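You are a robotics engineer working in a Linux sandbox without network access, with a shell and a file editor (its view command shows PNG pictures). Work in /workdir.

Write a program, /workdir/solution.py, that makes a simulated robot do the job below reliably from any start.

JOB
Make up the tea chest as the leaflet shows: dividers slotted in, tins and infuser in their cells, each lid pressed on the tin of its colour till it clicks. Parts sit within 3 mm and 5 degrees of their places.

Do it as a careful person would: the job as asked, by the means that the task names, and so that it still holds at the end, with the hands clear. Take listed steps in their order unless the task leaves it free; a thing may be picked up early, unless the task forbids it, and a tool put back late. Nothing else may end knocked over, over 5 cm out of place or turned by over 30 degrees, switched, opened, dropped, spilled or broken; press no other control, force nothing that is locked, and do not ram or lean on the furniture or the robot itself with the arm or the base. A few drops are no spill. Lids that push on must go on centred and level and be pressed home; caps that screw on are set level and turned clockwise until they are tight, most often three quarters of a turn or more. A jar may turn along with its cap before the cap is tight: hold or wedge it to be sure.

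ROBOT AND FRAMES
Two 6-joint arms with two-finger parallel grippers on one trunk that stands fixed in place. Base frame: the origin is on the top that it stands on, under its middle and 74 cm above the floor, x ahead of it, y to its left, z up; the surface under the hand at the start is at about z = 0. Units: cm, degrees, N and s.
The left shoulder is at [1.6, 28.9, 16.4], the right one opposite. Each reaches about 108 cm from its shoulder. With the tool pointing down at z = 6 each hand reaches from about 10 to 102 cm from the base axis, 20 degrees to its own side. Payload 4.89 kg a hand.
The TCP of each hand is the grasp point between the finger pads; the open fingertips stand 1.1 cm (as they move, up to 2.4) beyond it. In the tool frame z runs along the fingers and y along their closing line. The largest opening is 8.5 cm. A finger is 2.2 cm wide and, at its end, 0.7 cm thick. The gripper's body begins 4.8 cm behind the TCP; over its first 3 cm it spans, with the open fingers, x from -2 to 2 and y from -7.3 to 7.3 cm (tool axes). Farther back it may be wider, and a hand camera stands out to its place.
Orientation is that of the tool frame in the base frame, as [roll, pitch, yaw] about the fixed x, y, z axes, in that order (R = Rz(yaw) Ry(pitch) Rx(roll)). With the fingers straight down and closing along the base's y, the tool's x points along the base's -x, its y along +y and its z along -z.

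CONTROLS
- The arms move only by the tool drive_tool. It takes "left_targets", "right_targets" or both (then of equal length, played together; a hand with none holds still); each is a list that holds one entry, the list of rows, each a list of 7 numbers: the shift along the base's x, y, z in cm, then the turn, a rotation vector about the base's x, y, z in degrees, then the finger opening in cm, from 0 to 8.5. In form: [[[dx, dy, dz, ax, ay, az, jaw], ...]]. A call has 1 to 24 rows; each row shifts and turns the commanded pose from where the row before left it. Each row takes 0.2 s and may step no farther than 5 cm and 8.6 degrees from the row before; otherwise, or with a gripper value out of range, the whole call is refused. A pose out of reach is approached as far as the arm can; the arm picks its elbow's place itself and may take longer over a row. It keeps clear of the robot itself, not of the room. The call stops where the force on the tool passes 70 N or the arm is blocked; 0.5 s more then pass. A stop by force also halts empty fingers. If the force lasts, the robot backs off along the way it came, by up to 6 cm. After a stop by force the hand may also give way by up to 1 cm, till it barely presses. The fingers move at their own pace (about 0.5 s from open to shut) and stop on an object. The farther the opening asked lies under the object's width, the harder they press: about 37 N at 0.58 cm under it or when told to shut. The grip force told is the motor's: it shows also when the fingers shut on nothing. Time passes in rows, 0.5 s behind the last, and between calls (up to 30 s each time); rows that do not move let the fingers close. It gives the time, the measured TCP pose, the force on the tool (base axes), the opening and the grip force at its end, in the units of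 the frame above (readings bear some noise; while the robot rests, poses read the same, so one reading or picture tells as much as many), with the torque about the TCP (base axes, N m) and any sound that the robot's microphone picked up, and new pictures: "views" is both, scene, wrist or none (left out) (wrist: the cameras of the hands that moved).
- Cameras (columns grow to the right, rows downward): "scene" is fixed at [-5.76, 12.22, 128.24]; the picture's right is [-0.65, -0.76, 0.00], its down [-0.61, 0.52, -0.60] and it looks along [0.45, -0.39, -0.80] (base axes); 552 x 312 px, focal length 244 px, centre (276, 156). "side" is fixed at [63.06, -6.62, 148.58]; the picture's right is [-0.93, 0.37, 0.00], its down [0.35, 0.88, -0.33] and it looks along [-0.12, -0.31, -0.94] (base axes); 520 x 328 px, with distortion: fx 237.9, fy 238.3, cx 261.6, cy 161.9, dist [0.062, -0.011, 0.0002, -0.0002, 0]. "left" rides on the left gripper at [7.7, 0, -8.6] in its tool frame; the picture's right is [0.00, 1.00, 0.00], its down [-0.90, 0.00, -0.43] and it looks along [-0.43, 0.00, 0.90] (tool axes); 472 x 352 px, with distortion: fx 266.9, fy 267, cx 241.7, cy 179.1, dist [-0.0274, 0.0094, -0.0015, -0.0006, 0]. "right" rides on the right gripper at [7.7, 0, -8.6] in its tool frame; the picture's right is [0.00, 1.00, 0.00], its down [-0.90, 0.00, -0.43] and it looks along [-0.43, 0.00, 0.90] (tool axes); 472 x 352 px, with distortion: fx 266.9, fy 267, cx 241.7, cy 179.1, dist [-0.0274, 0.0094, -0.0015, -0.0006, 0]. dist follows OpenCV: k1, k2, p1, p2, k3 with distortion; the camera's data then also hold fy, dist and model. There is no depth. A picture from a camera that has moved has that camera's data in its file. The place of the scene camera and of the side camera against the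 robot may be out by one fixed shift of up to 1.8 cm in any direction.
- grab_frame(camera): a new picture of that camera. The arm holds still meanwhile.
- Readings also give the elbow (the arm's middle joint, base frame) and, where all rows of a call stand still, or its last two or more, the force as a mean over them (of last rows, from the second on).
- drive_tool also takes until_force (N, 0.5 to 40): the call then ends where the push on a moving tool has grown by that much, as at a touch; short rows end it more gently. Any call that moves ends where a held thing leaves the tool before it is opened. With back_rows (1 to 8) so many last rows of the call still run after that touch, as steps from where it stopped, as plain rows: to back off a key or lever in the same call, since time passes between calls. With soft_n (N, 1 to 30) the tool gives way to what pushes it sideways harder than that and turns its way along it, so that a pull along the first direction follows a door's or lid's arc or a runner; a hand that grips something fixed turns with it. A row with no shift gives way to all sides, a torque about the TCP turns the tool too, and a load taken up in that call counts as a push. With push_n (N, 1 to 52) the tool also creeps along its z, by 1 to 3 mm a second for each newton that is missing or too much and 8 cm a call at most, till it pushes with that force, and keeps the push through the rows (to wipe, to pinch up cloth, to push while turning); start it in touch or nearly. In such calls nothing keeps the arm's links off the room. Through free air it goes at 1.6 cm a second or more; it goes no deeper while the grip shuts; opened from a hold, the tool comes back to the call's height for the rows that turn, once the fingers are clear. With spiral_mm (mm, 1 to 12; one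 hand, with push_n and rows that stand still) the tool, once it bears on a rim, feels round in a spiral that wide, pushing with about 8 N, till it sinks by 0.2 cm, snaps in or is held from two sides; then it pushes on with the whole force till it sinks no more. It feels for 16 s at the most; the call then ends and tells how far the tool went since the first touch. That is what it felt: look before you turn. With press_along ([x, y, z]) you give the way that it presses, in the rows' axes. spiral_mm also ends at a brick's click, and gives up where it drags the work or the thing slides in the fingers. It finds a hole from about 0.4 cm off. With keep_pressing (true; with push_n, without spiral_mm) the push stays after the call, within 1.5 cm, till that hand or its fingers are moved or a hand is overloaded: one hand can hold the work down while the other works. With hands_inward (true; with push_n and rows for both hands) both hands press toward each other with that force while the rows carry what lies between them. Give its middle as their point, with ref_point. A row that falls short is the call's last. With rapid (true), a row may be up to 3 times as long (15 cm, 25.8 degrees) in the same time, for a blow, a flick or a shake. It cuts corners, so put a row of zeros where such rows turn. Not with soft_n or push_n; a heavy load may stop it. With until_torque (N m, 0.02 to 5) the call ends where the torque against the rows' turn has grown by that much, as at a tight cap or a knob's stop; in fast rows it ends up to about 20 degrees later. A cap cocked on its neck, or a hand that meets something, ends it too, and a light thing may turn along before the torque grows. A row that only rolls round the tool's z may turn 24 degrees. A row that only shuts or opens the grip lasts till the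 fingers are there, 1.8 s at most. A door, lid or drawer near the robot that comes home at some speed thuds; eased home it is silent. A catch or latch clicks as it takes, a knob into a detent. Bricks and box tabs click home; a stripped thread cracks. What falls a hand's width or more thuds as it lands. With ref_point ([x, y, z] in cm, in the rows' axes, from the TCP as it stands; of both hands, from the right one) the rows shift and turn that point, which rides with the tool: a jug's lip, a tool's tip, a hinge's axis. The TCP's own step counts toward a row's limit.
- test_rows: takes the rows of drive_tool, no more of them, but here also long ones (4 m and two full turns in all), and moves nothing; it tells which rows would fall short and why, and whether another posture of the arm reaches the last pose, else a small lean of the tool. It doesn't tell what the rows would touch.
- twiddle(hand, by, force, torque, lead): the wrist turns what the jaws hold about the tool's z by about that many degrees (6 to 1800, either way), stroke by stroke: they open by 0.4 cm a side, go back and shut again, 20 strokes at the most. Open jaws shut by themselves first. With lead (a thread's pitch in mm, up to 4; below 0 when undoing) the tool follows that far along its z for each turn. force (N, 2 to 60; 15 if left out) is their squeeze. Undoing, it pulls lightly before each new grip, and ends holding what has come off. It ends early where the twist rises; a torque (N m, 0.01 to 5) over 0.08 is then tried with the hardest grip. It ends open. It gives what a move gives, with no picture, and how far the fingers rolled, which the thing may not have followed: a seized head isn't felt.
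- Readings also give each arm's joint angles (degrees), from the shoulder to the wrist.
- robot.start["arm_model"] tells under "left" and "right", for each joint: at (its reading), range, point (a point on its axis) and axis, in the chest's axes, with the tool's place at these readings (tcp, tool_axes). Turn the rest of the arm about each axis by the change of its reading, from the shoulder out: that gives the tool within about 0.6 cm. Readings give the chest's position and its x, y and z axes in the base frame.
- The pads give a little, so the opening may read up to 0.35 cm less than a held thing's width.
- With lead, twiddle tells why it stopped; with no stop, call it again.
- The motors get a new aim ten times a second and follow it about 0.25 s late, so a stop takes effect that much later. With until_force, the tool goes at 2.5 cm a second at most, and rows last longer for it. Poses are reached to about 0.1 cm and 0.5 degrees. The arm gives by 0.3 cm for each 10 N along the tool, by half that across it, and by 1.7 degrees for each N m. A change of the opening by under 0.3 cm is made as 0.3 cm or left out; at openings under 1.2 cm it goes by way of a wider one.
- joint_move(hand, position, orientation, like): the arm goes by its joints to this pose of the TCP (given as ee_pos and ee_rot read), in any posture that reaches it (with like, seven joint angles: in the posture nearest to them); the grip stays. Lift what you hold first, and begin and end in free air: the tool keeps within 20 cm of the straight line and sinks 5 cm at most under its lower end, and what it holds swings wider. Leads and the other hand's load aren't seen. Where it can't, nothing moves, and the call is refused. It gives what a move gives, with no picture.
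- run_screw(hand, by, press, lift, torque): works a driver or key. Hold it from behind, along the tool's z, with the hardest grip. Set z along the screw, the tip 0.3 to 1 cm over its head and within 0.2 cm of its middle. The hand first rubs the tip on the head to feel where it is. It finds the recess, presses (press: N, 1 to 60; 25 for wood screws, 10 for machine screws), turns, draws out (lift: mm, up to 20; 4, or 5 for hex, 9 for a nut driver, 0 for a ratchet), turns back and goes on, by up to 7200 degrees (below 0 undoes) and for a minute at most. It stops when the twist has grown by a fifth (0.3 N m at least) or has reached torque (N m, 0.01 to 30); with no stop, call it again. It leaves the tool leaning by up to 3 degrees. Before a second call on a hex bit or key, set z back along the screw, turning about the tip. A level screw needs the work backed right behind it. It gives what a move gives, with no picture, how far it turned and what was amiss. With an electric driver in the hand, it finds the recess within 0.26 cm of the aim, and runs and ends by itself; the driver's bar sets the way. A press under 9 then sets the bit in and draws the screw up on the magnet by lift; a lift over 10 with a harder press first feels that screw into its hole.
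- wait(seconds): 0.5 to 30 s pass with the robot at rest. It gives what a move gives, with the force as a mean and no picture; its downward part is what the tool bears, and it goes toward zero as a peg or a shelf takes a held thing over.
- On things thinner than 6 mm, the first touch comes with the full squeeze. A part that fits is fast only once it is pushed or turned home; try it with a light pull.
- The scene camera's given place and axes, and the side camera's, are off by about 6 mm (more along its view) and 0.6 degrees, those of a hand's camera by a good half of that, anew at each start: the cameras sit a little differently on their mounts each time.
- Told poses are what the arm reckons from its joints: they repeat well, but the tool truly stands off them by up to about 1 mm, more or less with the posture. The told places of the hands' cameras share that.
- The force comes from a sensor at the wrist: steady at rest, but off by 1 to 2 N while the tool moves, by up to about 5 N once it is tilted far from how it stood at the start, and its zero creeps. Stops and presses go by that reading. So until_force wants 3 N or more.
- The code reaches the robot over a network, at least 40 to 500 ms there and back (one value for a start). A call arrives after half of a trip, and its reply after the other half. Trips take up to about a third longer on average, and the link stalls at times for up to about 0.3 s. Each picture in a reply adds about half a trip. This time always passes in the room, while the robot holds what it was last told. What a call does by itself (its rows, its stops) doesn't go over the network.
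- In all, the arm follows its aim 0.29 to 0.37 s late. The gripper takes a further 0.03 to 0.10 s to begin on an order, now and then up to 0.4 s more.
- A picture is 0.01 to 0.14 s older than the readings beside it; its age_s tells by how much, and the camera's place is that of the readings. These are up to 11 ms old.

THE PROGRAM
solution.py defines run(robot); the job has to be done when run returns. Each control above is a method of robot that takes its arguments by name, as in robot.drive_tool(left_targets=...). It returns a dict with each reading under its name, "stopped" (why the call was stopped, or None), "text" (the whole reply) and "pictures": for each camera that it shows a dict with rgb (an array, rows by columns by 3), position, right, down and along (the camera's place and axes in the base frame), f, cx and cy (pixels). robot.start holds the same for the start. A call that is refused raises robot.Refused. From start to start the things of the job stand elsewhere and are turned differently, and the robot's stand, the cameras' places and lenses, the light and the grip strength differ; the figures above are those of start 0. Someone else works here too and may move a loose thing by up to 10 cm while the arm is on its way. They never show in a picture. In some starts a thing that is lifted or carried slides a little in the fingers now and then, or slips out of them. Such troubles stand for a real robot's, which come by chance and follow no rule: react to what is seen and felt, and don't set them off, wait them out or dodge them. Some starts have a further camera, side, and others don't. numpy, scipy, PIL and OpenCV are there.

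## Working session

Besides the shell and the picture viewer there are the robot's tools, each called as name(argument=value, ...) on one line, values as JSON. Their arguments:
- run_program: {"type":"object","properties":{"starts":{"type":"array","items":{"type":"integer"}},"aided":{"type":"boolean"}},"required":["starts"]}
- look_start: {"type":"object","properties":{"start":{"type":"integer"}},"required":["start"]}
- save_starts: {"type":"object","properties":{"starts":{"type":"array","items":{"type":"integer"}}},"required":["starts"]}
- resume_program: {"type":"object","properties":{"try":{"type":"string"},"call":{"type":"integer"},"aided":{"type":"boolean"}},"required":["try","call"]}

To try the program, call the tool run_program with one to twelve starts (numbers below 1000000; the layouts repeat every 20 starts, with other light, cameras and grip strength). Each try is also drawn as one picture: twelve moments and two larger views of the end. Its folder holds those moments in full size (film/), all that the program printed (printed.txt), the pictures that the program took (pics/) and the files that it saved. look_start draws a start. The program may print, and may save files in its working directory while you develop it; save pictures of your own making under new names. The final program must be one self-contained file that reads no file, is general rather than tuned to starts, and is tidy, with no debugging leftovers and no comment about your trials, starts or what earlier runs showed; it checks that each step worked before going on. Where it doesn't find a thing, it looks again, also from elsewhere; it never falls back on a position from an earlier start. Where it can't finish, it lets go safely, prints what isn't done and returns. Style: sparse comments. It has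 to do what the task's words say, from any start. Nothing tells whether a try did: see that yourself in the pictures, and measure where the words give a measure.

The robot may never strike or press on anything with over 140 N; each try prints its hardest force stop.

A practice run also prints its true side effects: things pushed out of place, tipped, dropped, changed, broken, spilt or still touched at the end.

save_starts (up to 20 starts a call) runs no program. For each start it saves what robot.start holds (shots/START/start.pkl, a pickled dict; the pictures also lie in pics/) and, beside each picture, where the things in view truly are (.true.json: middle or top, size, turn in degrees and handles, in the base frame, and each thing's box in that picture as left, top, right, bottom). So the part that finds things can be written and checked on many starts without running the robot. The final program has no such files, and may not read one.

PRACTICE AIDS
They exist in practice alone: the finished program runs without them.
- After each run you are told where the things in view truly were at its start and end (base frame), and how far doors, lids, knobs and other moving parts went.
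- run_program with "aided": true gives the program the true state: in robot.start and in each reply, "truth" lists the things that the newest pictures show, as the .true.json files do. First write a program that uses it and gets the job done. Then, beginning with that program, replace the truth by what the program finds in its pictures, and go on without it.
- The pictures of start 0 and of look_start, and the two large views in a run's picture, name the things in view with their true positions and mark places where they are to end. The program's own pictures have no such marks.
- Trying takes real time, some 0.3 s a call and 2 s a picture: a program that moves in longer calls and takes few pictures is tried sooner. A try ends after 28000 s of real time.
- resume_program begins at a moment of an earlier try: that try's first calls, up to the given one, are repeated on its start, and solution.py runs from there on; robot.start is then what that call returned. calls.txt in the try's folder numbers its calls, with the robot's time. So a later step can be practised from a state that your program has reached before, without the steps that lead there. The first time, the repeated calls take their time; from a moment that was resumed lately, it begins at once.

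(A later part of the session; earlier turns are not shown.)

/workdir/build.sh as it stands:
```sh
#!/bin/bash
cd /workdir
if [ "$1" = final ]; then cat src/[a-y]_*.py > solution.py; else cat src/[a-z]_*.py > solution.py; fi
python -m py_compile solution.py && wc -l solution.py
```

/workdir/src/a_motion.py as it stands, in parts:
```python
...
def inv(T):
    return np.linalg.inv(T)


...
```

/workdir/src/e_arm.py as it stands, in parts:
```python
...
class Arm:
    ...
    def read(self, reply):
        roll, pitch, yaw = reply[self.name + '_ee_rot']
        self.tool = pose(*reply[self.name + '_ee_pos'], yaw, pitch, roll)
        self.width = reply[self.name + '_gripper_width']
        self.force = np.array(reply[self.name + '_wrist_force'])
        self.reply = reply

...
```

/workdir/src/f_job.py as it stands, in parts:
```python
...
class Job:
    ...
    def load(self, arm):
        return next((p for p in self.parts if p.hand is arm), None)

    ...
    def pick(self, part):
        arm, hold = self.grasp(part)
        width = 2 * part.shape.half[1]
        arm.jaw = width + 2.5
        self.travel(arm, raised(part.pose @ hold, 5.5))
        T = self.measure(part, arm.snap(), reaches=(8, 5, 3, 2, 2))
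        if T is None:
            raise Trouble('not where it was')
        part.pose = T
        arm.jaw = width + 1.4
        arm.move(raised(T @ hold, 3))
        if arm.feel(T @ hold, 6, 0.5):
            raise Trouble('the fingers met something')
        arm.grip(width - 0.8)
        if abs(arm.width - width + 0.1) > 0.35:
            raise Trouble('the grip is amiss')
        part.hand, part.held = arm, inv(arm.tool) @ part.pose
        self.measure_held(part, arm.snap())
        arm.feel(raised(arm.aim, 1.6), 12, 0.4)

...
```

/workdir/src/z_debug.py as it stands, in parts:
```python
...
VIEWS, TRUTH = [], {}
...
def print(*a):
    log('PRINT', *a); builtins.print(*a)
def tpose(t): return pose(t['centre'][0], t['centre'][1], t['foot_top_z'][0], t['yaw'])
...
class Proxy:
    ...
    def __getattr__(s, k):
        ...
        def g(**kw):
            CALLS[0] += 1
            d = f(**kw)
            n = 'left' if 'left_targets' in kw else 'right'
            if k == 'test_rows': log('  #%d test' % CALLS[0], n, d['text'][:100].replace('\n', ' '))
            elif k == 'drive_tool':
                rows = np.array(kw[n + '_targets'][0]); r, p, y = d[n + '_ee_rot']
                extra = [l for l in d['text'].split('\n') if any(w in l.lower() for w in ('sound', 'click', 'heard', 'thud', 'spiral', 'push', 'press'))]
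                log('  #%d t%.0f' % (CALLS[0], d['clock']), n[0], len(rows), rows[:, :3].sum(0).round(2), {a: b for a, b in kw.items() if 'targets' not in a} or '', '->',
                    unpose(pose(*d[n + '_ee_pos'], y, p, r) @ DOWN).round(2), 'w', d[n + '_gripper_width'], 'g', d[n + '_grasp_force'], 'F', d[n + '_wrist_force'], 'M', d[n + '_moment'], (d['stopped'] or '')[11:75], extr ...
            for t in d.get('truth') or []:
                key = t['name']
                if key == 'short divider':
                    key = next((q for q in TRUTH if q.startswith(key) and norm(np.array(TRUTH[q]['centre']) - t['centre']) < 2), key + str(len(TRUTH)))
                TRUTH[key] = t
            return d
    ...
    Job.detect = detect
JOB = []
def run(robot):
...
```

```bash
cd /workdir; sed -n '/PICK/,$p' runs/008_start0/log.txt | cut -c1-230 | grep -v "views': 'wrist" | head -130
```

```text
PICK long divider
  #42 test right every row is in reach
  #43 t128 r 24 [  1.85 -14.81  -3.95]  -> [ 41.35 -24.46  14.94  30.4    9.    -0.2 ] w 2.99 g 0.1 F [-0.4, 1.1, 0.4] M [-0.16, -0.04, 0.03]  
  #44 t133 r 24 [  1.93 -15.46  -4.12]  -> [  43.33  -39.9    10.85 -100.8    18.7    -0.2 ] w 2.99 g 0.1 F [-0.4, 1.4, 0.6] M [-0.2, -0.06, -0.02]  
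  #45 t135 r 3 [ 0.08 -0.64 -0.17]  -> [  43.38  -40.45   10.65 -106.2    19.1    -0.1 ] w 2.99 g 0.1 F [-0.1, 1.1, 0.2] M [-0.14, -0.01, 0.0]  
  view 16
    fit Divider [16]  [  43.62  -39.65    0.8  -106.43    0.      0.  ] d [ 0.02  0.05 -0.    0.    0.   -0.43] share 0.89 seen 187
  #47 t138 r 5 [ 0.01  0.06 -2.5 ]  -> [  43.4   -40.45    8.1  -106.7    19.1    -0.1 ] w 1.92 g 0.0 F [-0.5, 0.8, 0.8] M [-0.14, -0.07, -0.02]  
  #48 t140 r 6 [ 0.  0. -3.] {'until_force': 6} -> [  43.4   -40.46    5.12 -106.7    19.1    -0.1 ] w 1.92 g 0.0 F [-0.2, 1.1, 0.4] M [-0.15, -0.04, -0.01]  
  #49 t142 r 3 [0. 0. 0.]  -> [  43.4   -40.46    5.12 -106.7    19.1    -0.1 ] w 0.48 g 34.7 F [-0.3, 1.1, 0.5] M [-0.14, -0.04, -0.01]  
  view 17
    fit Divider [17] held [  43.69  -39.66    0.8  -106.47    0.      0.  ] d [-0.01  0.08  0.   -0.   -0.   -0.05] share 0.91 seen 76
  #51 t145 r 5 [0.  0.  1.6] {'until_force': 12} -> [  43.39  -40.46    6.72 -106.7    19.1    -0.1 ] w 0.48 g 34.2 F [0.1, 1.5, 0.1] M [-0.21, 0.0, -0.02]  
PUT long divider
  #52 t150 r 24 [-5.95 30.54  4.39]  -> [37.44 -9.85 11.08 -5.7  19.5  -0.1 ] w 0.48 g 34.5 F [-0.8, 1.1, 0.4] M [-0.16, -0.13, 0.06]  
  #53 t153 r 7 [-0.33  1.7  -0.78]  -> [37.11 -8.13 10.34 -0.2  19.2  -0.2 ] w 0.48 g 34.2 F [-0.4, 0.8, 0.7] M [-0.11, -0.08, 0.07]  
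  view 18
    fit Divider [18] held [36.24 -8.08  6.02  0.07  0.1  -0.09] d [ 0.    0.    0.    0.   -0.    0.01] share 0.85 seen 76
    fit Chest [18]  [36.23 -8.08 -0.04  0.29  0.    0.  ] d [-0.03  0.04 -0.    0.    0.   -0.07] share 0.94 seen 275
  #55 t157 r 9 [-0.03  0.03 -0.  ]  -> [37.1  -8.13 10.34 -0.2  19.2  -0.2 ] w 0.48 g 34.1 F [-0.3, 0.7, 0.7] M [-0.1, -0.07, 0.07]  
  #56 t159 r 6 [ 0.    0.   -0.85]  -> [37.1  -8.15  9.45  0.1  19.2  -0.2 ] w 0.48 g 34.0 F [-0.3, 1.1, 0.2] M [-0.15, -0.05, 0.07]  
  #57 t161 r 6 [-0.01  0.02 -0.02]  -> [37.09 -8.04  9.45 -0.2  19.1  -0.2 ] w 0.48 g 34.1 F [-0.6, 0.9, 1.0] M [-0.13, -0.12, 0.05]  
  #58 t163 r 6 [-0.01 -0.07 -0.01]  -> [37.08 -8.12  9.42  0.2  19.   -0.2 ] w 0.48 g 34.5 F [-0.5, 1.0, -0.2] M [-0.14, -0.05, 0.08]  
    settled in 3 miss [[-0.007, 0.029, 0.03], [-0.007, -0.028, -0.002]] [ 0.09  0.1  -0.18]
  #59 t165 r 6 [ 0.   0.  -1.2] {'until_force': 4} -> [37.06 -8.15  8.26  0.2  19.   -0.2 ] w 0.48 g 34.3 F [-0.5, 1.0, 0.0] M [-0.14, -0.06, 0.09]  
  #60 t169 r 15 [ 0.    0.   -3.58] {'until_force': 12} -> [37.05 -8.15  5.13  0.2  19.2  -0.2 ] w 0.48 g 33.6 F [-0.3, 1.0, 2.0] M [-0.14, -0.01, 0.08] row 15 (right hand): the force on the tool changed by as much as 
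  #61 t170 r 3 [0. 0. 0.]  -> [37.04 -8.15  5.13  0.2  19.1  -0.2 ] w 1.0 g 0.1 F [-0.7, 1.2, 1.2] M [-0.17, -0.13, 0.09]  
  #62 t172 r 6 [0. 0. 6.]  -> [37.07 -8.13 11.12  0.2  19.1  -0.1 ] w 1.0 g 0.0 F [-0.5, 1.1, 0.5] M [-0.15, -0.09, 0.07]  
  view 19
    fit Divider [19]  [36.19 -8.13  0.76  0.29  0.    0.  ] d [-0.05 -0.05 -0.    0.    0.    0.  ] share 0.96 seen 160
PICK short divider
  #64 test right every row is in reach
  #65 t180 r 24 [  1.88 -27.74  -0.52]  -> [  39.08  -35.9    10.69 -106.3     0.      0.  ] w 2.99 g 0.0 F [-0.3, 0.6, -0.5] M [-0.1, -0.04, 0.01]  
  #66 t181 r 1 [0. 0. 0.]  -> [  39.09  -35.9    10.7  -106.2     0.      0.1 ] w 2.99 g 0.1 F [-0.1, 0.8, -0.4] M [-0.13, 0.0, 0.01]  
  view 20
    fit Divider [20]  [  38.33  -38.12    0.8  -106.42    0.      0.  ] d [ 0.03 -0.02 -0.    0.    0.   -0.42] share 0.96 seen 105
  #68 t184 r 5 [ 0.04 -0.03 -2.5 ]  -> [  39.09  -35.9     8.13 -106.8     0.      0.  ] w 1.92 g 0.1 F [-0.2, 0.8, 0.2] M [-0.13, -0.03, 0.02]  
  #69 t186 r 6 [ 0.  0. -3.] {'until_force': 6} -> [  39.09  -35.92    5.17 -106.8     0.      0.  ] w 1.92 g 0.0 F [-0.2, 1.1, 0.3] M [-0.17, -0.02, 0.02]  
  #70 t188 r 3 [0. 0. 0.]  -> [  39.07  -35.91    5.16 -106.7     0.      0.  ] w 0.48 g 34.2 F [-1.6, 1.2, 0.7] M [-0.12, -0.05, 0.06]  
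  view 21
    fit Divider [21] held [  38.44  -38.16    0.8  -106.49    0.      0.  ] d [ 0.01  0.12  0.    0.    0.   -0.06] share 0.97 seen 23
  #72 t191 r 4 [0.  0.  1.6] {'until_force': 12} -> [  39.1   -35.91    6.76 -106.8     0.      0.1 ] w 0.48 g 34.4 F [-0.4, 0.0, 0.0] M [0.0, -0.05, 0.0]  
PUT short divider
  #73 t196 r 24 [-3.04 13.49  4.36]  -> [ 36.04 -22.44  11.1   -2.6   -0.1    0.3 ] w 0.48 g 34.5 F [-0.2, 0.0, -0.1] M [-0.01, -0.03, 0.01]  
  #74 t202 r 22 [-2.7  11.99 -0.74]  -> [ 33.33 -10.42  10.39  89.8   -0.1   -0.1 ] w 0.48 g 33.8 F [-0.1, -0.1, 0.5] M [-0.01, -0.02, 0.02]  
  view 22
    fit Divider [22] held [33.29 -8.09  6.03 89.97 -0.1  -0.1 ] d [-0.    0.01  0.    0.    0.   -0.04] share 0.94 seen 26
    fit Chest [22]  [36.25 -8.11 -0.05  0.14  0.    0.  ] d [ 0.02 -0.03 -0.01  0.    0.   -0.15] share 0.83 seen 305
  #76 t206 r 9 [ 0.02 -0.02 -0.01]  -> [ 33.33 -10.43  10.39  89.8   -0.1   -0.1 ] w 0.48 g 34.4 F [0.1, -0.1, 0.6] M [0.01, 0.01, 0.01]  
  #77 t208 r 6 [ 0.    0.   -0.85]  -> [ 33.32 -10.44   9.53  89.8   -0.1   -0.1 ] w 0.48 g 34.1 F [-0.4, 0.2, 0.0] M [-0.04, -0.06, 0.03]  
  #78 t210 r 6 [-0.07 -0.02 -0.06]  -> [ 33.26 -10.46   9.42  89.9   -0.1   -0.1 ] w 0.48 g 33.8 F [-0.2, 0.4, -0.2] M [-0.07, -0.04, 0.02]  
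    settled in 2 miss [[-0.011, -0.001, 0.049], [-0.026, -0.001, 0.027]] [-0.1   0.1   0.07]
  #79 t212 r 6 [ 0.   0.  -1.2] {'until_force': 4} -> [ 33.25 -10.45   8.24  90.    -0.1   -0.1 ] w 0.48 g 34.2 F [-0.7, 0.3, 0.2] M [-0.04, -0.07, 0.03]  
  #80 t216 r 15 [ 0.    0.   -3.53] {'until_force': 12} -> [ 33.25 -10.46   5.14  90.     0.    -0.1 ] w 0.48 g 33.9 F [0.0, 0.2, 1.4] M [-0.05, -0.02, 0.02] row 15 (right hand): the force on the tool changed by as much as 
  #81 t217 r 3 [0. 0. 0.]  -> [ 33.25 -10.46   5.14  90.     0.    -0.1 ] w 1.0 g 0.1 F [0.0, 0.0, 0.3] M [-0.01, 0.0, 0.02]  
  #82 t219 r 7 [0. 0. 6.]  -> [ 33.27 -10.43  11.09  90.     0.    -0.1 ] w 1.0 g 0.2 F [0.3, 0.4, -0.2] M [-0.08, 0.03, 0.0]  
  view 23
    fit Divider [23]  [33.24 -8.12  0.75 90.04  0.    0.  ] d [ 0.04  0.    0.    0.    0.   -0.1 ] share 0.97 seen 70
PICK short divider
  #84 test right every row is in reach
  #85 t227 r 24 [  0.33 -16.19  -0.36]  -> [ 33.49 -26.55  10.64 -42.7    0.1    0.3 ] w 3.04 g 0.0 F [-0.2, 0.7, 0.4] M [-0.12, -0.03, 0.0]  
  #86 t231 r 13 [ 0.16 -7.74 -0.17]  -> [  33.63  -34.26   10.52 -106.     -0.1     0.4 ] w 3.04 g 0.1 F [-0.6, 0.4, 0.9] M [-0.07, -0.05, 0.01]  
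  view 24
    fit Divider [24]  [  33.09  -36.57    0.8  -106.53    0.      0.  ] d [-0.01  0.03 -0.    0.    0.   -0.53] share 0.93 seen 106
  #88 t234 r 5 [ 0.01  0.03 -2.5 ]  -> [  33.61  -34.26    7.96 -106.4    -0.1     0.3 ] w 1.92 g 0.0 F [0.2, 0.2, 1.1] M [-0.04, 0.03, 0.02]  
  #89 t236 r 6 [ 0.  0. -3.] {'until_force': 6} -> [  33.63  -34.23    4.97 -106.4    -0.1     0.3 ] w 1.92 g 0.0 F [-0.2, 0.3, 0.4] M [-0.05, -0.01, 0.02]  
  #90 t238 r 3 [0. 0. 0.]  -> [  33.64  -34.24    4.96 -106.4    -0.1     0.4 ] w 0.48 g 33.9 F [0.5, 0.5, 0.3] M [-0.13, -0.1, 0.0]  
  view 25
    fit Divider [25] held [  33.    -36.51    0.8  -106.49    0.      0.  ] d [-0.03 -0.11 -0.   -0.   -0.    0.04] share 0.96 seen 19
  #92 t240 r 4 [0.  0.  1.6] {'until_force': 12} -> [  33.62  -34.25    6.57 -106.4    -0.1     0.3 ] w 0.48 g 34.5 F [-0.6, 0.4, -0.3] M [-0.06, -0.09, 0.0]  
PUT short divider
  #93 t246 r 24 [ 2.96 12.65  4.13]  -> [ 36.51 -21.63  10.68  -2.4   -0.2    0.3 ] w 0.48 g 33.7 F [-0.5, 0.4, 0.1] M [-0.06, -0.08, 0.0]  
  #94 t251 r 22 [ 2.63 11.25 -0.72]  -> [ 39.05 -10.45   9.93  90.3   -0.3    0.3 ] w 0.48 g 34.5 F [-0.5, -0.1, 0.4] M [0.01, -0.08, 0.02]  
  view 26
    fit Divider [26] held [39.01 -8.07  5.78 90.21 -0.2  -0.1 ] d [ 0.01  0.01  0.   -0.   -0.   -0.  ] share 0.95 seen 19
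    fit Chest [26]  [36.23 -8.09 -0.05  0.15  0.    0.  ] d [-0.02  0.02 -0.    0.    0.    0.01] share 0.79 seen 287
  #96 t254 r 5 [-0.01  0.01  0.  ]  -> [ 39.05 -10.45   9.93  90.3   -0.3    0.3 ] w 0.48 g 33.9 F [-0.6, -0.2, 0.2] M [0.02, -0.09, 0.02]  
  #97 t257 r 6 [ 0.    0.   -0.85]  -> [ 39.07 -10.41   9.13  90.4    0.1    0.6 ] w 0.48 g 34.0 F [-0.3, 1.2, 0.3] M [-0.17, -0.04, 0.02]  
  #98 t259 r 6 [ 0.22 -0.02  0.11]  -> [ 39.34 -10.48   9.2   90.3    0.1    0.5 ] w 0.48 g 34.1 F [-0.9, 0.6, 0.2] M [-0.09, -0.12, 0.02]  
  #99 t261 r 6 [-0.    0.03  0.05]  -> [ 39.31 -10.41   9.29  90.2    0.1    0.5 ] w 0.48 g 33.7 F [-0.6, 0.6, 1.1] M [-0.1, -0.07, 0.03]  
  #100 t263 r 6 [ 0.02 -0.02 -0.02]  -> [ 39.3  -10.42   9.22  90.3   -0.2    0.7 ] w 0.48 g 34.7 F [-0.2, 1.2, 0.8] M [-0.18, -0.02, 0.03]  
  #101 t265 r 6 [ 0.04 -0.03  0.03]  -> [ 39.39 -10.45   9.29  90.2   -0.2    0.6 ] w 0.48 g 33.7 F [-0.4, 1.3, -0.1] M [-0.19, -0.04, 0.02]  
  #102 t267 r 6 [-0.04 -0.01 -0.03]  -> [ 39.3  -10.48   9.21  90.1   -0.1    0.5 ] w 0.48 g 34.2 F [-1.0, 0.8, 0.4] M [-0.12, -0.15, 0.02]  
  #103 t269 r 6 [0.02 0.02 0.04]  -> [ 39.34 -10.49   9.32  90.4   -0.2    0.5 ] w 0.48 g 34.2 F [-0.7, 0.7, 0.2] M [-0.12, -0.11, 0.02]  
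    settled in 7 miss [[-0.017, 0.029, -0.054], [0.017, 0.029, -0.076]] [-0.1  -0.1  -0.16]
  #104 t271 r 6 [ 0.   0.  -1.2] {'until_force': 4} -> [ 39.36 -10.47   8.13  90.4   -0.2    0.5 ] w 0.48 g 34.0 F [-0.9, 0.2, 0.7] M [-0.02, -0.13, 0.03]  
  #105 t275 r 15 [ 0.    0.   -3.62] {'until_force': 12} -> [ 39.37 -10.44   4.92  90.4   -0.1    0.5 ] w 0.48 g 33.7 F [-3.6, -1.8, 11.8] M [-0.02, -0.05, 0.03]  
  #106 t276 r 3 [0. 0. 0.]  -> [ 39.37 -10.44   4.93  90.4   -0.1    0.5 ] w 1.0 g 0.1 F [-1.2, -0.3, 0.2] M [0.03, -0.16, 0.02]  
  #107 t279 r 6 [0. 0. 6.]  -> [ 39.38 -10.47  10.48  90.4   -0.1    0.5 ] w 1.0 g 0.0 F [-0.8, 0.0, 0.3] M [0.0, -0.11, 0.01]  
  view 27
    fit Divider [27]  [39.32 -8.09  0.75 90.44  0.    0.  ] d [0.04 0.   0.   0.   0.   0.29] share 0.98 seen 70
PICK red tin
  #109 test left every row is in reach
  #110 t285 r 20 [ -3.58 -39.51  15.38]  -> [ 35.73 -49.93  25.74   0.2    0.     0.1 ] w 8.52 g 0.1 F [-0.8, 1.0, 0.2] M [-0.17, -0.08, 0.01]  
  #111 t290 l 19 [-12.1  -39.4  -11.98]  -> [24.23 10.69 14.09  4.5  -0.1  -0.2 ] w 7.84 g 0.1 F [-0.3, 0.8, 0.5] M [-0.11, -0.03, -0.01]  
  view 28
    fit Tin [28]  [ 23.89  10.61   2.   -85.31   0.     0.  ] d [-0.01  0.01 -0.    0.    0.   -0.31] share 0.77 seen 141
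  #113 t293 l 5 [-0.01  0.01 -2.5 ]  -> [24.25 10.72 11.58  4.5  -0.1  -0.2 ] w 6.72 g 0.0 F [-0.6, 0.0, 0.8] M [0.01, -0.06, 0.0]  
  #114 t295 l 6 [ 0.  0. -3.] {'until_force': 6} -> [24.24 10.67  8.65  4.5  -0.1  -0.2 ] w 6.72 g 0.0 F [-0.1, 0.1, 0.6] M [-0.03, -0.01, 0.0]  
  #115 t297 l 3 [0. 0. 0.]  -> [24.24 10.67  8.67  4.5  -0.2  -0.2 ] w 5.32 g 35.5 F [-0.2, 0.3, 0.8] M [-0.03, -0.01, 0.0]  
  view 29
    fit Tin [29] held [ 23.95  10.68   2.   -85.32   0.     0.  ] d [ 0.07  0.07  0.   -0.    0.   -0.01] share 0.66 seen 110
  #117 t300 l 4 [0.  0.  1.6] {'until_force': 12} -> [24.23 10.71 10.21  4.5  -0.2  -0.2 ] w 5.32 g 36.4 F [-0.3, 0.7, -1.1] M [-0.11, -0.03, -0.01]  
PUT red tin
  #118 t306 l 24 [  6.1  -15.67   7.95]  -> [ 30.28  -5.01  18.13 -88.8   -0.4   -0.2 ] w 5.32 g 36.2 F [-0.5, 0.4, -0.7] M [-0.08, -0.08, -0.01]  
  #119 t308 l 6 [ 0.11 -0.28 -2.45]  -> [ 30.38  -5.32  15.65 -90.4   -0.4   -0.1 ] w 5.32 g 36.1 F [-0.4, 0.5, -0.4] M [-0.07, -0.04, 0.0]  
  view 30
    fit Tin [30] held [ 30.46  -5.01   9.   179.76   0.1    0.2 ] d [-0.05  0.03  0.    0.   -0.   -0.03] share 0.58 seen 110
    fit Chest [30]  [36.38 -8.15 -0.04  0.42  0.    0.  ] d [ 0.15 -0.05  0.01  0.    0.    0.27] share 0.76 seen 299
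  #121 t312 l 9 [ 0.11 -0.13 -2.99]  -> [ 30.52  -5.41  12.68 -90.4   -0.4   -0.1 ] w 5.29 g 36.4 F [-0.3, 0.6, -0.7] M [-0.1, -0.05, 0.0]  
  #122 t314 l 6 [ 0.    0.   -0.85]  -> [ 30.54  -5.43  11.82 -89.9   -0.4   -0.1 ] w 5.29 g 36.8 F [-0.5, 0.4, -0.5] M [-0.06, -0.04, 0.02]  
  #123 t316 l 6 [-0.28 -0.02 -0.03]  -> [ 30.24  -5.44  11.81 -90.    -0.2   -0.5 ] w 5.29 g 35.9 F [-0.4, 0.4, 0.1] M [-0.06, -0.03, 0.01]  
  #124 t318 l 6 [-0.01 -0.03 -0.03]  -> [ 30.23  -5.49  11.77 -89.8   -0.2   -0.5 ] w 5.29 g 36.7 F [-0.1, 1.0, 0.7] M [-0.15, 0.01, 0.0]  
    settled in 3 miss [[0.002, 0.019, 0.022], [0.002, 0.013, -0.006]] [ 0.   -0.3   0.06]
  #125 t320 l 6 [ 0.   0.  -1.2] {'until_force': 4} -> [ 30.24  -5.51  10.66 -89.8   -0.2   -0.4 ] w 5.29 g 36.6 F [-0.5, 0.3, -0.4] M [-0.04, -0.06, 0.02]  
  #126 t324 l 15 [ 0.    0.   -3.63] {'until_force': 12} -> [ 30.19  -5.48   7.45 -89.7   -0.1   -0.2 ] w 5.29 g 35.8 F [-2.5, 1.6, 10.9] M [0.17, -0.12, 0.06]  
  #127 t326 l 3 [0. 0. 0.]  -> [ 30.19  -5.49   7.46 -89.7   -0.2   -0.2 ] w 5.71 g 0.1 F [0.1, -0.3, 0.4] M [0.03, 0.01, 0.02]  
  #128 t328 l 6 [0. 0. 6.]  -> [ 30.18  -5.46  12.93 -89.7   -0.2   -0.2 ] w 5.71 g 0.1 F [-0.5, 0.5, 0.0] M [-0.07, -0.05, -0.01]  
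  view 31
    fit Tin [31]  [  30.21   -5.16    0.76 -178.84    0.      0.  ] d [-0.04 -0.02  0.    0.    0.    0.74] share 0.76 seen 128
PICK blue tin
  #130 test left every row is in reach
  #131 t336 l 24 [ 2.09 26.82  1.13]  -> [32.27 21.37 14.09  4.5  -0.4   0.  ] w 7.8 g 0.0 F [-0.7, -0.6, 0.7] M [0.08, -0.09, -0.02]  
  view 32
    fit Tin [32]  [ 32.02  21.32   2.   -85.24   0.     0.  ] d [ 0.02  0.02 -0.    0.    0.   -0.24] share 0.78 seen 141
  #133 t339 l 5 [ 0.02  0.02 -2.5 ]  -> [32.27 21.4  11.6   4.5  -0.1  -0.4 ] w 6.72 g 0.0 F [-0.8, -0.2, 1.2] M [0.02, -0.11, 0.01]  
  #134 t341 l 6 [ 0.  0. -3.] {'until_force': 6} -> [32.32 21.4   8.61  4.5   0.   -0.4 ] w 6.72 g 0.0 F [-0.5, -0.1, -0.2] M [0.02, -0.07, 0.01]  
  #135 t343 l 3 [0. 0. 0.]  -> [32.31 21.38  8.63  4.5  -0.3  -0.1 ] w 5.32 g 36.3 F [0.0, 0.3, 0.8] M [-0.04, 0.01, 0.01]  
  view 33
    fit Tin [33] held [ 32.06  21.39   2.   -85.23   0.     0.  ] d [ 0.05  0.07  0.    0.   -0.    0.  ] share 0.63 seen 110
```

```bash
cd /workdir; python - <<'E'
s=open('src/z_debug.py').read()
s=s.replace("JOB = []","""    _pick = Job.pick
    def pick(s, p):
        try: _pick(s, p)
        except Trouble:
            n = p.name.replace(' tin', ' tea tin').replace(' lid', ' tin lid').replace('infuser', 'tea infuser')
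            p.pose = tpose(TRUTH[n]); _pick(s, p)
    Job.pick = pick
JOB = []""")
s=s.replace("extra or '')","extra or '', d['text'][-400:] if 'push_n' in kw else '')")
open('src/z_debug.py','w').write(s)
s=open('src/f_job.py').read()
s=s.replace("part.hand, part.held = arm, inv(arm.tool) @ part.pose\n","part.hand, part.held = arm, inv(hold)\n")
open('src/f_job.py','w').write(s)
E
./build.sh
```

```text
779 solution.py
```

run_program(starts=[0], aided=true)

```text
start 0: the program ran to its end; ended at 526 s after 223 calls; force stops 0; side effects: none; picture: runs/009_start0/film.png
truly, at the start (base frame, cm): wooden tea chest middle [36.3, -8.1, 2.4], turned 0.0 degrees; long divider middle [43.6, -39.7, 2.8], turned -106.0 degrees; short divider middle [33.1, -36.6, 2.8], turned -106.0 degrees; short divider middle [38.3, -38.1, 2.8], turned -106.0 degrees; red tea tin middle [23.9, 10.6, 5.8], turned -85.0 degrees; blue tea tin middle [32.0, 21.3, 5.8], turned -85.0 degrees; green tea tin middle [41.8, 12.1, 5.8], turned -85.0 degrees; yellow tea tin middle [32.8, 11.3, 5.8], turned -85.0 degrees; purple tea tin middle [23.0, 20.6, 5.8], turned -85.0 degrees; tea infuser middle [41.0, 22.1, 5.5], turned -85.0 degrees; red tin lid middle [26.0, -42.3, 2.8], turned -106.0 degrees; blue tin lid middle [23.4, -29.7, 2.8], turned -106.0 degrees; green tin lid middle [30.2, -27.9, 2.8], turned -106.0 degrees; yellow tin lid middle [21.3, -37.0, 2.8], turned -106.0 degrees; purple tin lid middle [28.1, -35.1, 2.8], turned -106.0 degrees; tea chest leaflet middle [64.6, -1.5, 13.3], turned -92.0 degrees
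truly, at the end (base frame, cm): wooden tea chest middle [36.3, -8.1, 2.4], turned 0.0 degrees; long divider middle [36.3, -8.1, 2.8], turned 0.0 degrees; short divider middle [39.4, -8.1, 2.8], turned 90.0 degrees; short divider middle [33.3, -8.0, 2.8], turned 90.0 degrees; red tea tin middle [30.2, -5.1, 4.6], turned -180.0 degrees; blue tea tin middle [36.3, -5.1, 4.6], turned -90.0 degrees; green tea tin middle [42.4, -5.0, 4.6], turned -90.0 degrees; yellow tea tin middle [26.5, 12.2, 5.8], turned -91.0 degrees; purple tea tin middle [23.0, 20.6, 5.8], turned -85.0 degrees; tea infuser middle [41.0, 22.1, 5.5], turned -85.0 degrees; red tin lid middle [30.2, -5.0, 8.3], turned -45.0 degrees; blue tin lid middle [23.4, -29.7, 2.8], turned -106.0 degrees; green tin lid middle [30.2, -27.9, 2.8], turned -106.0 degrees; yellow tin lid middle [21.3, -37.0, 2.8], turned -106.0 degrees; purple tin lid middle [28.1, -35.1, 2.8], turned -106.0 degrees; tea tin board middle [32.4, 16.3, 1.0], turned -85.0 degrees
", line 774, in run
    JOB[0].run()
    ~~~~~~~~~~^^
  File "solution.py", line 683, in run
    self.put(part)
    ~~~~~~~~^^^^^^
  File "solution.py", line 745, in g
    return f(s, *a, **k)
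  File "solution.py", line 650, in put
    arm.move(raised(arm.aim, 6))
    ~~~~~~~~^^^^^^^^^^^^^^^^^^^^
  File "solution.py", line 438, in move
    raise Trouble(why)
<run_path>.Trouble: the arm fell short
```

```bash
cd /workdir; sed -n '/PICK green tin/,$p' runs/009_start0/log.txt | cut -c1-600 | grep -v "views': 'wrist" | head -100
```

```text
PICK green tin
  #182 test left every row is in reach
  #183 t442 l 15 [ 5.52 17.2   0.67]  -> [41.75 12.14 14.01  4.9   0.    0.4 ] w 7.8 g 0.0 F [-0.6, -0.6, -0.4] M [0.09, -0.09, 0.0]   
  view 36
    fit Tin [36]  [ 41.79  12.1    2.   -85.22   0.     0.  ] d [-0.01  0.   -0.    0.    0.   -0.22] share 0.80 seen 141
  #185 t445 l 5 [-0.01  0.   -2.5 ]  -> [41.74 12.14 11.45  4.9   0.    0.4 ] w 6.72 g 0.0 F [-1.0, 0.0, 0.7] M [-0.01, -0.15, 0.01]   
  #186 t447 l 6 [ 0.  0. -3.] {'until_force': 6} -> [41.78 12.14  8.48  4.9   0.    0.4 ] w 6.72 g 0.1 F [-0.3, 0.3, 0.4] M [-0.06, -0.03, -0.01]   
  #187 t449 l 3 [0. 0. 0.]  -> [41.78 12.15  8.53  4.9   0.    0.3 ] w 5.32 g 36.5 F [-0.9, 0.9, 0.4] M [-0.14, -0.11, 0.0]   
  view 37
    fit Tin [37] held [ 41.81  12.22   2.01 -85.1    0.3   -0.  ] d [ 0.04  0.05  0.   -0.   -0.   -0.  ] share 0.61 seen 111
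  #189 t452 l 4 [0.  0.  1.6] {'until_force': 12} -> [41.79 12.13 10.05  4.9   0.    0.3 ] w 5.32 g 36.2 F [-0.2, 0.1, -1.6] M [-0.01, 0.01, 0.0]   
PUT green tin
  #190 t457 l 20 [  0.57 -17.17   5.35]  -> [42.33 -5.02 15.41  0.1   0.    0.1 ] w 5.32 g 36.2 F [-0.3, 0.0, -0.4] M [-0.02, -0.05, -0.01]   
  view 38
    fit Tin [38] held [ 42.36  -4.99   8.9  -89.86   0.1    0.  ] d [-0.   -0.03  0.    0.   -0.    0.04] share 0.59 seen 111
    fit Chest [38]  [36.35 -8.06 -0.06  0.06  0.    0.  ] d [ 0.04  0.02 -0.01  0.    0.   -0.12] share 0.95 seen 168
  #192 t461 l 10 [ 0.06  0.04 -3.01]  -> [42.39 -4.94 12.45  0.1   0.    0.1 ] w 5.32 g 35.6 F [-0.2, -0.2, -0.4] M [0.02, -0.02, 0.0]   
  #193 t463 l 6 [ 0.    0.   -0.85]  -> [42.39 -5.   11.61 -0.1   0.    0.1 ] w 5.32 g 36.5 F [-0.6, -0.2, -0.4] M [0.03, -0.07, -0.02]   
  #194 t465 l 6 [ 0.02 -0.03  0.  ]  -> [42.42 -5.03 11.58 -0.    0.    0.1 ] w 5.32 g 36.4 F [-0.9, 0.0, -0.4] M [0.0, -0.1, 0.02]   
    settled in 2 miss [[-0.002, -0.005, 0.03], [0.0, -0.005, 0.04]] [-0.1  -0.    0.02]
  #195 t467 l 6 [ 0.   0.  -1.2] {'until_force': 4} -> [42.4  -5.   10.39 -0.    0.    0.1 ] w 5.32 g 36.3 F [-0.4, 0.1, -0.2] M [0.0, -0.05, 0.01]   
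  #196 t471 l 15 [ 0.    0.   -3.53] {'until_force': 12} -> [42.43 -5.01  7.33 -0.    0.    0.2 ] w 5.29 g 36.0 F [-0.3, 0.2, 1.3] M [0.0, -0.06, 0.01] row 15 (left hand): the force on the tool changed by as much as   
  #197 t473 l 3 [0. 0. 0.]  -> [42.43 -5.01  7.33 -0.    0.    0.1 ] w 5.71 g 0.0 F [-0.8, 0.7, 1.0] M [-0.13, -0.09, 0.0]   
  #198 t475 l 6 [0. 0. 6.]  -> [42.4  -5.01 13.32 -0.    0.    0.1 ] w 5.71 g 0.0 F [-0.5, -0.1, -0.6] M [0.02, -0.06, 0.0]   
  view 39
    fit Tin [39]  [ 42.44  -4.99   0.75 -89.67   0.     0.  ] d [-0.01  0.01  0.01  0.    0.    0.27] share 0.80 seen 129
PICK red lid
  #200 test right right hand would fall short: row 4 (row 4: the arm would meet the robot's body; short by 5.3 cm and 
  #201 test right right hand would fall short: row 4 (row 4: the arm would meet the robot's body; short by 2.8 cm and 
  #202 test right right hand would fall short: row 3, 4, 5 (row 3: the arm would meet the robot's body; short by 0.5 c
  #203 test right every row is in reach
  #204 t484 l 24 [-6.11 52.26 12.05]  -> [36.29 47.23 25.41 -0.   -0.1  -0.  ] w 8.52 g 0.0 F [-0.5, -0.1, -0.1] M [0.02, -0.07, 0.0]   
  #205 t486 l 3 [-0.32  2.75  0.62]  -> [35.97 49.99 25.99 -0.   -0.1  -0.1 ] w 8.52 g 0.0 F [-1.3, -0.6, 0.0] M [0.07, -0.18, -0.03]   
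  #206 t489 r 11 [ -9.63   7.59 -15.8 ]  -> [ 26.57 -42.45   9.93 -15.9   10.2    0.  ] w 6.65 g 0.1 F [-0.9, 0.7, 1.9] M [-0.13, -0.16, 0.05]   
  view 40
    fit Lid [40]  [  25.97  -42.24    2.   -106.      0.      0.  ] d [-0.03  0.06 -0.    0.    0.    0.  ] share 0.72 seen 88
  #208 t492 r 5 [-0.03  0.06 -2.5 ]  -> [ 26.49 -42.42   7.38 -15.9   10.3    0.  ] w 5.53 g 0.0 F [-0.7, 1.1, 1.3] M [-0.18, -0.12, 0.06]   
  #209 t494 r 6 [ 0.  0. -3.] {'until_force': 6} -> [ 26.52 -42.44   4.37 -15.9   10.3    0.  ] w 5.53 g 0.1 F [-0.8, 1.2, 1.3] M [-0.2, -0.13, 0.06]   
  #210 t495 r 3 [0. 0. 0.]  -> [ 26.53 -42.45   4.39 -15.9   10.2   -0.  ] w 4.08 g 36.3 F [-0.7, 0.8, 1.1] M [-0.14, -0.1, 0.05]   
  view 41
    fit Lid [41] held [  26.08  -42.28    1.7  -105.9     0.     -0.2 ] d [-0.08  0.04  0.    0.   -0.    0.  ] share 0.66 seen 60
  #212 t498 r 4 [0.  0.  1.6] {'until_force': 12} -> [ 26.49 -42.43   6.03 -15.9   10.2   -0.  ] w 4.08 g 36.2 F [-1.2, 1.0, 0.3] M [-0.16, -0.16, 0.04]   
PUT red lid
  #213 t504 r 24 [ 7.43 40.73  6.85]  -> [34.   -1.64 12.88 45.4  10.2  -0.  ] w 4.08 g 36.0 F [-0.8, 0.1, 0.4] M [-0.02, -0.1, 0.02]   
  view 42
    fit Lid [42] held [ 33.65  -2.    10.18 -44.4   -0.    -0.2 ] d [-0.   -0.04  0.   -0.    0.   -0.  ] share 0.71 seen 60
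    fit Tin [42]  [  30.23   -4.96    0.75 -179.42    0.      0.  ] d [-0.03  0.17  0.    0.    0.    0.18] share 0.94 seen 125
  #215 t508 r 10 [-3.22 -3.   -1.  ]  -> [30.81 -4.63 11.91 45.6  10.2   0.  ] w 4.08 g 36.6 F [-0.8, 0.0, 0.1] M [-0.02, -0.09, 0.04]   
  #216 t510 r 6 [ 0.    0.   -0.85]  -> [30.83 -4.59 11.09 45.8  10.2  -0.  ] w 4.08 g 35.9 F [-0.3, 0.4, 0.2] M [-0.07, -0.02, 0.04]   
  #217 t512 r 6 [-0.22 -0.02  0.17]  -> [30.58 -4.71 11.16 45.5  10.2   0.5 ] w 4.08 g 35.6 F [-1.2, 0.5, 0.4] M [-0.07, -0.15, 0.05]   
  #218 t514 r 6 [-0.    0.06  0.11]  -> [30.59 -4.56 11.3  45.5  10.1  -0.  ] w 4.08 g 36.2 F [-0.1, 0.7, -0.1] M [-0.11, 0.01, 0.05]   
  #219 t516 r 6 [-0.02 -0.05 -0.  ]  -> [30.56 -4.67 11.32 45.8  10.    0.1 ] w 4.08 g 36.0 F [-0.5, 0.5, 0.5] M [-0.06, -0.06, 0.05]   
    settled in 4 miss [[0.002, 0.053, -0.024], [-0.008, 0.042, -0.017]] [-0.07 -0.07 -0.21]
  #220 t518 r 6 [ 0.   0.  -1.2] {'until_force': 4} -> [30.55 -4.67 10.63 45.8  10.1   0.1 ] w 4.08 g 36.2 F [-1.0, -0.3, 0.5] M [0.03, -0.13, 0.04] row 5 (right hand): the force on the tool changed by as much as   
  #221 t521 r 10 [0. 0. 0.] {'push_n': 30} -> [30.54 -4.66  9.8  45.8   9.7   0.  ] w 4.08 g 35.7 F [-1.7, 1.0, 28.6] M [-0.08, 0.05, 0.03]   .0, 28.6]
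right_mean force: [-1.39, 0.97, 21.87]
right_moment: [-0.08, 0.05, 0.03]
right_gripper_width: 4.08
right_grasp_force: 35.7
right_joint angles: [39.8, 7.3, 0.0, 119.1, 116.7, 91.0, -5.9]
right_elbow: [9.71, -38.0, 58.6]
right joints allow a turn about the tool's z of: [180.0, -170.0]
chest position: [-0.01, -0.0, 16.4]
chest axes: [[1.0, 0.0, 0.0003], [0.0, 1.0, 0.0], [-0.0003, 0.0, 1.0]]
  #222 t524 r 3 [0. 0. 0.]  -> [30.56 -4.65  9.85 45.8   9.7   0.  ] w 4.49 g 0.0 F [-0.1, 0.3, 0.2] M [-0.05, 0.0, 0.03]   
  #223 t526 r 6 [0. 0. 6.]  -> [30.28 -4.93 14.64 45.8  10.2  -0.  ] w 4.49 g 0.1 F [0.0, 0.5, 0.3] M [-0.07, 0.01, 0.04]   
Traceback (most recent call last):
  File "solution.py", line 774, in run
    JOB[0].run()
    ~~~~~~~~~~^^
  File "solution.py", line 683, in run
    self.put(part)
    ~~~~~~~~^^^^^^
  File "solution.py", line 745, in g
    return f(s, *a, **k)
  File "solution.py", line 650, in put
    arm.move(raised(arm.aim, 6))
    ~~~~~~~~^^^^^^^^^^^^^^^^^^^^
  File "solution.py", line 438, in move
    raise Trouble(why)
<run_path>.Trouble: the arm fell short
```

View /workdir/runs/009_start0/film.png

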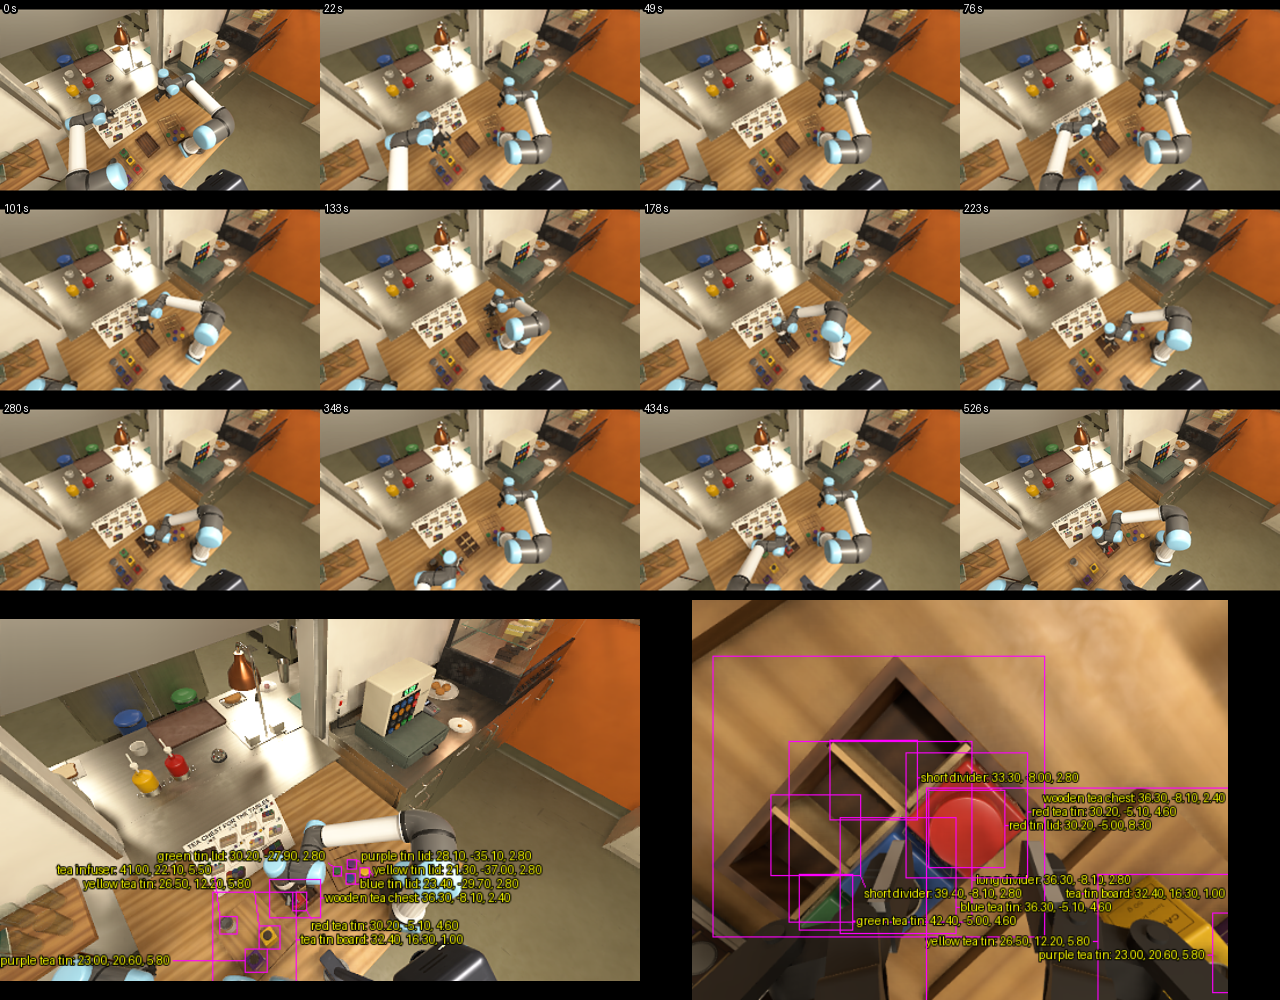

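```bash
cd /workdir; tail -5 runs/009_start0/calls.txt | cut -c1-700; ls runs/009_start0; python - <<'E'
import pickle
o=pickle.load(open('/workdir/runs/009_start0/views.pkl','rb'))
for v in o:
    print(v['call'],v['tool'][:3,3].round(1),[(t['name'][:6],t['centre'],t['yaw']) for t in v['truth'] if 'yellow tea' in t['name']]) if v['call']>130 else 0
E
cp solution.py /tmp/sol_keep.py
cat > solution.py <<'E'
def run(robot):
    z=[[[0,0,0,0,0,0,3.3]]*10]
    d=robot.drive_tool(right_targets=z,push_n=30)
    print(d['text']); print(list(d))
    d=robot.drive_tool(right_targets=z,push_n=45)
    print(d['text'][:900]); print(list(d))
    d=robot.drive_tool(right_targets=[[[0,0,0,0,0,0,4.5]]*3],views='wrist')
    print(d['text'][:500]); print([t for t in d['truth'] if 'red' in t['name']])
    d=robot.drive_tool(right_targets=[[[0,0,2,0,0,0,4.5]]*3])
    print(d['text'][:600])
E
```

```text
219 516.5 s drive_tool
220 518.3 s drive_tool
221 521.1 s drive_tool
222 523.6 s drive_tool
223 525.6 s drive_tool
calls.txt
film
film.png
log.txt
pics
printed.txt
solution.py
views.pkl
137 [ 39.4 -10.3  10.6] [('yellow', [32.8, 11.3, 5.8], -85.0)]
141 [24.2 10.7 14.2] [('yellow', [32.8, 11.3, 5.8], -85.0)]
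145 [24.2 10.7  8.6] [('yellow', [32.8, 11.3, 5.8], -85.0)]
149 [30.7 -5.  15.6] [('yellow', [32.8, 11.3, 5.8], -85.0)]
162 [30.3 -5.3 13.4] [('yellow', [32.8, 11.3, 5.8], -85.0)]
165 [32.  21.4 14. ] [('yellow', [26.5, 12.2, 5.8], -91.0)]
169 [32.  21.4  8.5] [('yellow', [26.5, 12.2, 5.8], -91.0)]
172 [36.3 -5.1 15.5] [('yellow', [26.5, 12.2, 5.8], -91.0)]
181 [36.2 -5.1 13.3] [('yellow', [26.5, 12.2, 5.8], -91.0)]
184 [41.8 12.1 14. ] [('yellow', [26.5, 12.2, 5.8], -91.0)]
188 [41.8 12.1  8.5] [('yellow', [26.5, 12.2, 5.8], -91.0)]
191 [42.3 -5.  15.4] [('yellow', [26.5, 12.2, 5.8], -91.0)]
199 [42.4 -5.  13.3] [('yellow', [26.5, 12.2, 5.8], -91.0)]
207 [ 26.6 -42.4   9.9] [('yellow', [26.5, 12.2, 5.8], -91.0)]
211 [ 26.5 -42.4   4.4] [('yellow', [26.5, 12.2, 5.8], -91.0)]
214 [34.  -1.6 12.9] [('yellow', [26.5, 12.2, 5.8], -91.0)]
```

resume_program(try="009_start0", call=220, aided=true)

```text
start 0: the program ran to its end; ended at 528 s after 4 calls; force stops 0; side effects: none; picture: runs/010_start0/film.png
truly, at the start (base frame, cm): wooden tea chest middle [36.3, -8.1, 2.4], turned 0.0 degrees; long divider middle [43.6, -39.7, 2.8], turned -106.0 degrees; short divider middle [33.1, -36.6, 2.8], turned -106.0 degrees; short divider middle [38.3, -38.1, 2.8], turned -106.0 degrees; red tea tin middle [23.9, 10.6, 5.8], turned -85.0 degrees; blue tea tin middle [32.0, 21.3, 5.8], turned -85.0 degrees; green tea tin middle [41.8, 12.1, 5.8], turned -85.0 degrees; yellow tea tin middle [32.8, 11.3, 5.8], turned -85.0 degrees; purple tea tin middle [23.0, 20.6, 5.8], turned -85.0 degrees; tea infuser middle [41.0, 22.1, 5.5], turned -85.0 degrees; red tin lid middle [26.0, -42.3, 2.8], turned -106.0 degrees; blue tin lid middle [23.4,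 -29.7, 2.8], turned -106.0 degrees; green tin lid middle [30.2, -27.9, 2.8], turned -106.0 degrees; yellow tin lid middle [21.3, -37.0, 2.8], turned -106.0 degrees; purple tin lid middle [28.1, -35.1, 2.8], turned -106.0 degrees; tea chest leaflet middle [64.6, -1.5, 13.3], turned -92.0 degrees
truly, at the end (base frame, cm): wooden tea chest middle [36.3, -8.1, 2.4], turned 0.0 degrees; long divider middle [36.3, -8.1, 2.8], turned 0.0 degrees; short divider middle [39.4, -8.1, 2.8], turned 90.0 degrees; short divider middle [33.3, -8.0, 2.8], turned 90.0 degrees; red tea tin middle [30.3, -5.0, 4.6], turned -180.0 degrees; blue tea tin middle [36.3, -5.1, 4.6], turned -90.0 degrees; green tea tin middle [42.4, -5.0, 4.6], turned -90.0 degrees; yellow tea tin middle [26.5, 12.2, 5.8], turned -91.0 degrees; purple tea tin middle [23.0, 20.6, 5.8], turned -85.0 degrees; tea infuser middle [41.0, 22.1, 5.5], turned -85.0 degrees; red tin lid middle [30.2, -5.0, 8.3], turned -45.0 degrees; blue tin lid middle [23.4, -29.7, 2.8], turned -106.0 degrees; green tin lid middle [30.2, -27.9, 2.8], turned -106.0 degrees; yellow tin lid middle [21.3, -37.0, 2.8], turned -106.0 degrees; purple tin lid middle [28.1, -35.1, 2.8], turned -106.0 degrees; tea tin board middle [32.4, 16.3, 1.0], turned -85.0 degrees
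0.03, -0.16, -0.03]
left_gripper_width: 8.52
left_grasp_force: 0.0
left_joint angles: [-40.6, -29.8, 0.0, 124.4, 94.5, 89.9, -40.6]
left_elbow: [-9.61, 27.68, 53.28]
right_ee_pos: [30.51, -4.68, 9.73]
right_ee_rot: [180.0, -9.4, -134.2]
right_wrist_force: [-3.1, 0.4, 45.0]
right_mean force: [-3.1, 0.36, 44.35]
right_moment: [-0.06, 0.06, 0.02]
right_gripper_width: 4.08
right_grasp_force: 36.0
right_joint angles: [39.8, 7.1, 0.0, 119.4, 117.2, 90.9, -6.0]
right_elbow: [9.62, -38.09, 58.6]
right joints allow a turn about the tool's z of: [180.0, -170.0]
chest position: [-0.02, -0.0, 16.4]
chest axes: [[1.0, 0.0, 0.0005], [0.0, 1.0, -0.0001], [-0.0005, 0.0001, 1.0]]
['stopped', 'text', 'clock', 'left_ee_pos', 'left_ee_rot', 'left_wrist_force', 'left_mean force', 'left_moment', 'left_gripper_width', 'left_grasp_force', 'left_joint angles', 'left_elbow', 'right_ee_pos', 'right_ee_rot', 'right_wrist_force', 'right_mean force', 'right_moment', 'right_gripper_width', 'right_grasp_force', 'right_joint angles', 'right_elbow', "right joints allow a turn about the tool's z of", 'chest position', 'chest axes', 'truth', 'pictures']
clock: 526.2
left_ee_pos: [35.99, 49.99, 25.96]
left_ee_rot: [-179.9, 0.1, -180.0]
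left_wrist_force: [-1.1, -0.6, -0.1]
left_mean force: [-1.22, -0.64, -0.14]
left_moment: [0.06, -0.15, -0.02]
left_gripper_width: 8.52
left_grasp_force: 0.2
left_joint angles: [-40.6, -29.8, 0.0, 124.4, 94.5, 89.9, -40.6]
left_elbow: [-9.61, 27.68, 53.28]
right_ee_pos: [30.52, -4.67, 9.78]
right_ee_rot: [180.0, -9.4, -134.2]
right_wrist_force: [0.1, 0.2, 0.0]
right_mean force: [0.03, 0.14, 0.28]
right_moment: [-0.
[{'name': 'red tea tin', 'centre': [30.3, -5.0, 4.6], 'size': [5.3, 5.3, 7.5], 'yaw': -180.0, 'tilt': 0, 'foot_top_z': [0.8, 8.3]}, {'name': 'red tin lid', 'centre': [30.2, -5.0, 8.3], 'size': [4.1, 4.1, 1.5], 'yaw': -45.0, 'tilt': 0, 'foot_top_z': [7.5, 9.0]}]
clock: 527.8
left_ee_pos: [35.99, 49.99, 25.96]
left_ee_rot: [-179.9, 0.1, -180.0]
left_wrist_force: [-1.2, -0.7, 0.3]
left_moment: [0.08, -0.17, -0.02]
left_gripper_width: 8.52
left_grasp_force: 0.1
left_joint angles: [-40.6, -29.8, 0.0, 124.3, 94.5, 89.9, -40.6]
left_elbow: [-9.61, 27.68, 53.28]
right_ee_pos: [30.17, -5.04, 14.08]
right_ee_rot: [180.0, -9.9, -134.2]
right_wrist_force: [-0.4, 0.2, 0.4]
right_moment: [-0.05, -0.04, 0.03]
right_gripper_width: 4.49
right_grasp_force: 0.0
right_joint angles: [39.7, 3.1, 0.0, 116.2, 109.5, 91.1, -6.0]
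right_elbow: [7.32, -40.0, 58.8]
right joints
```

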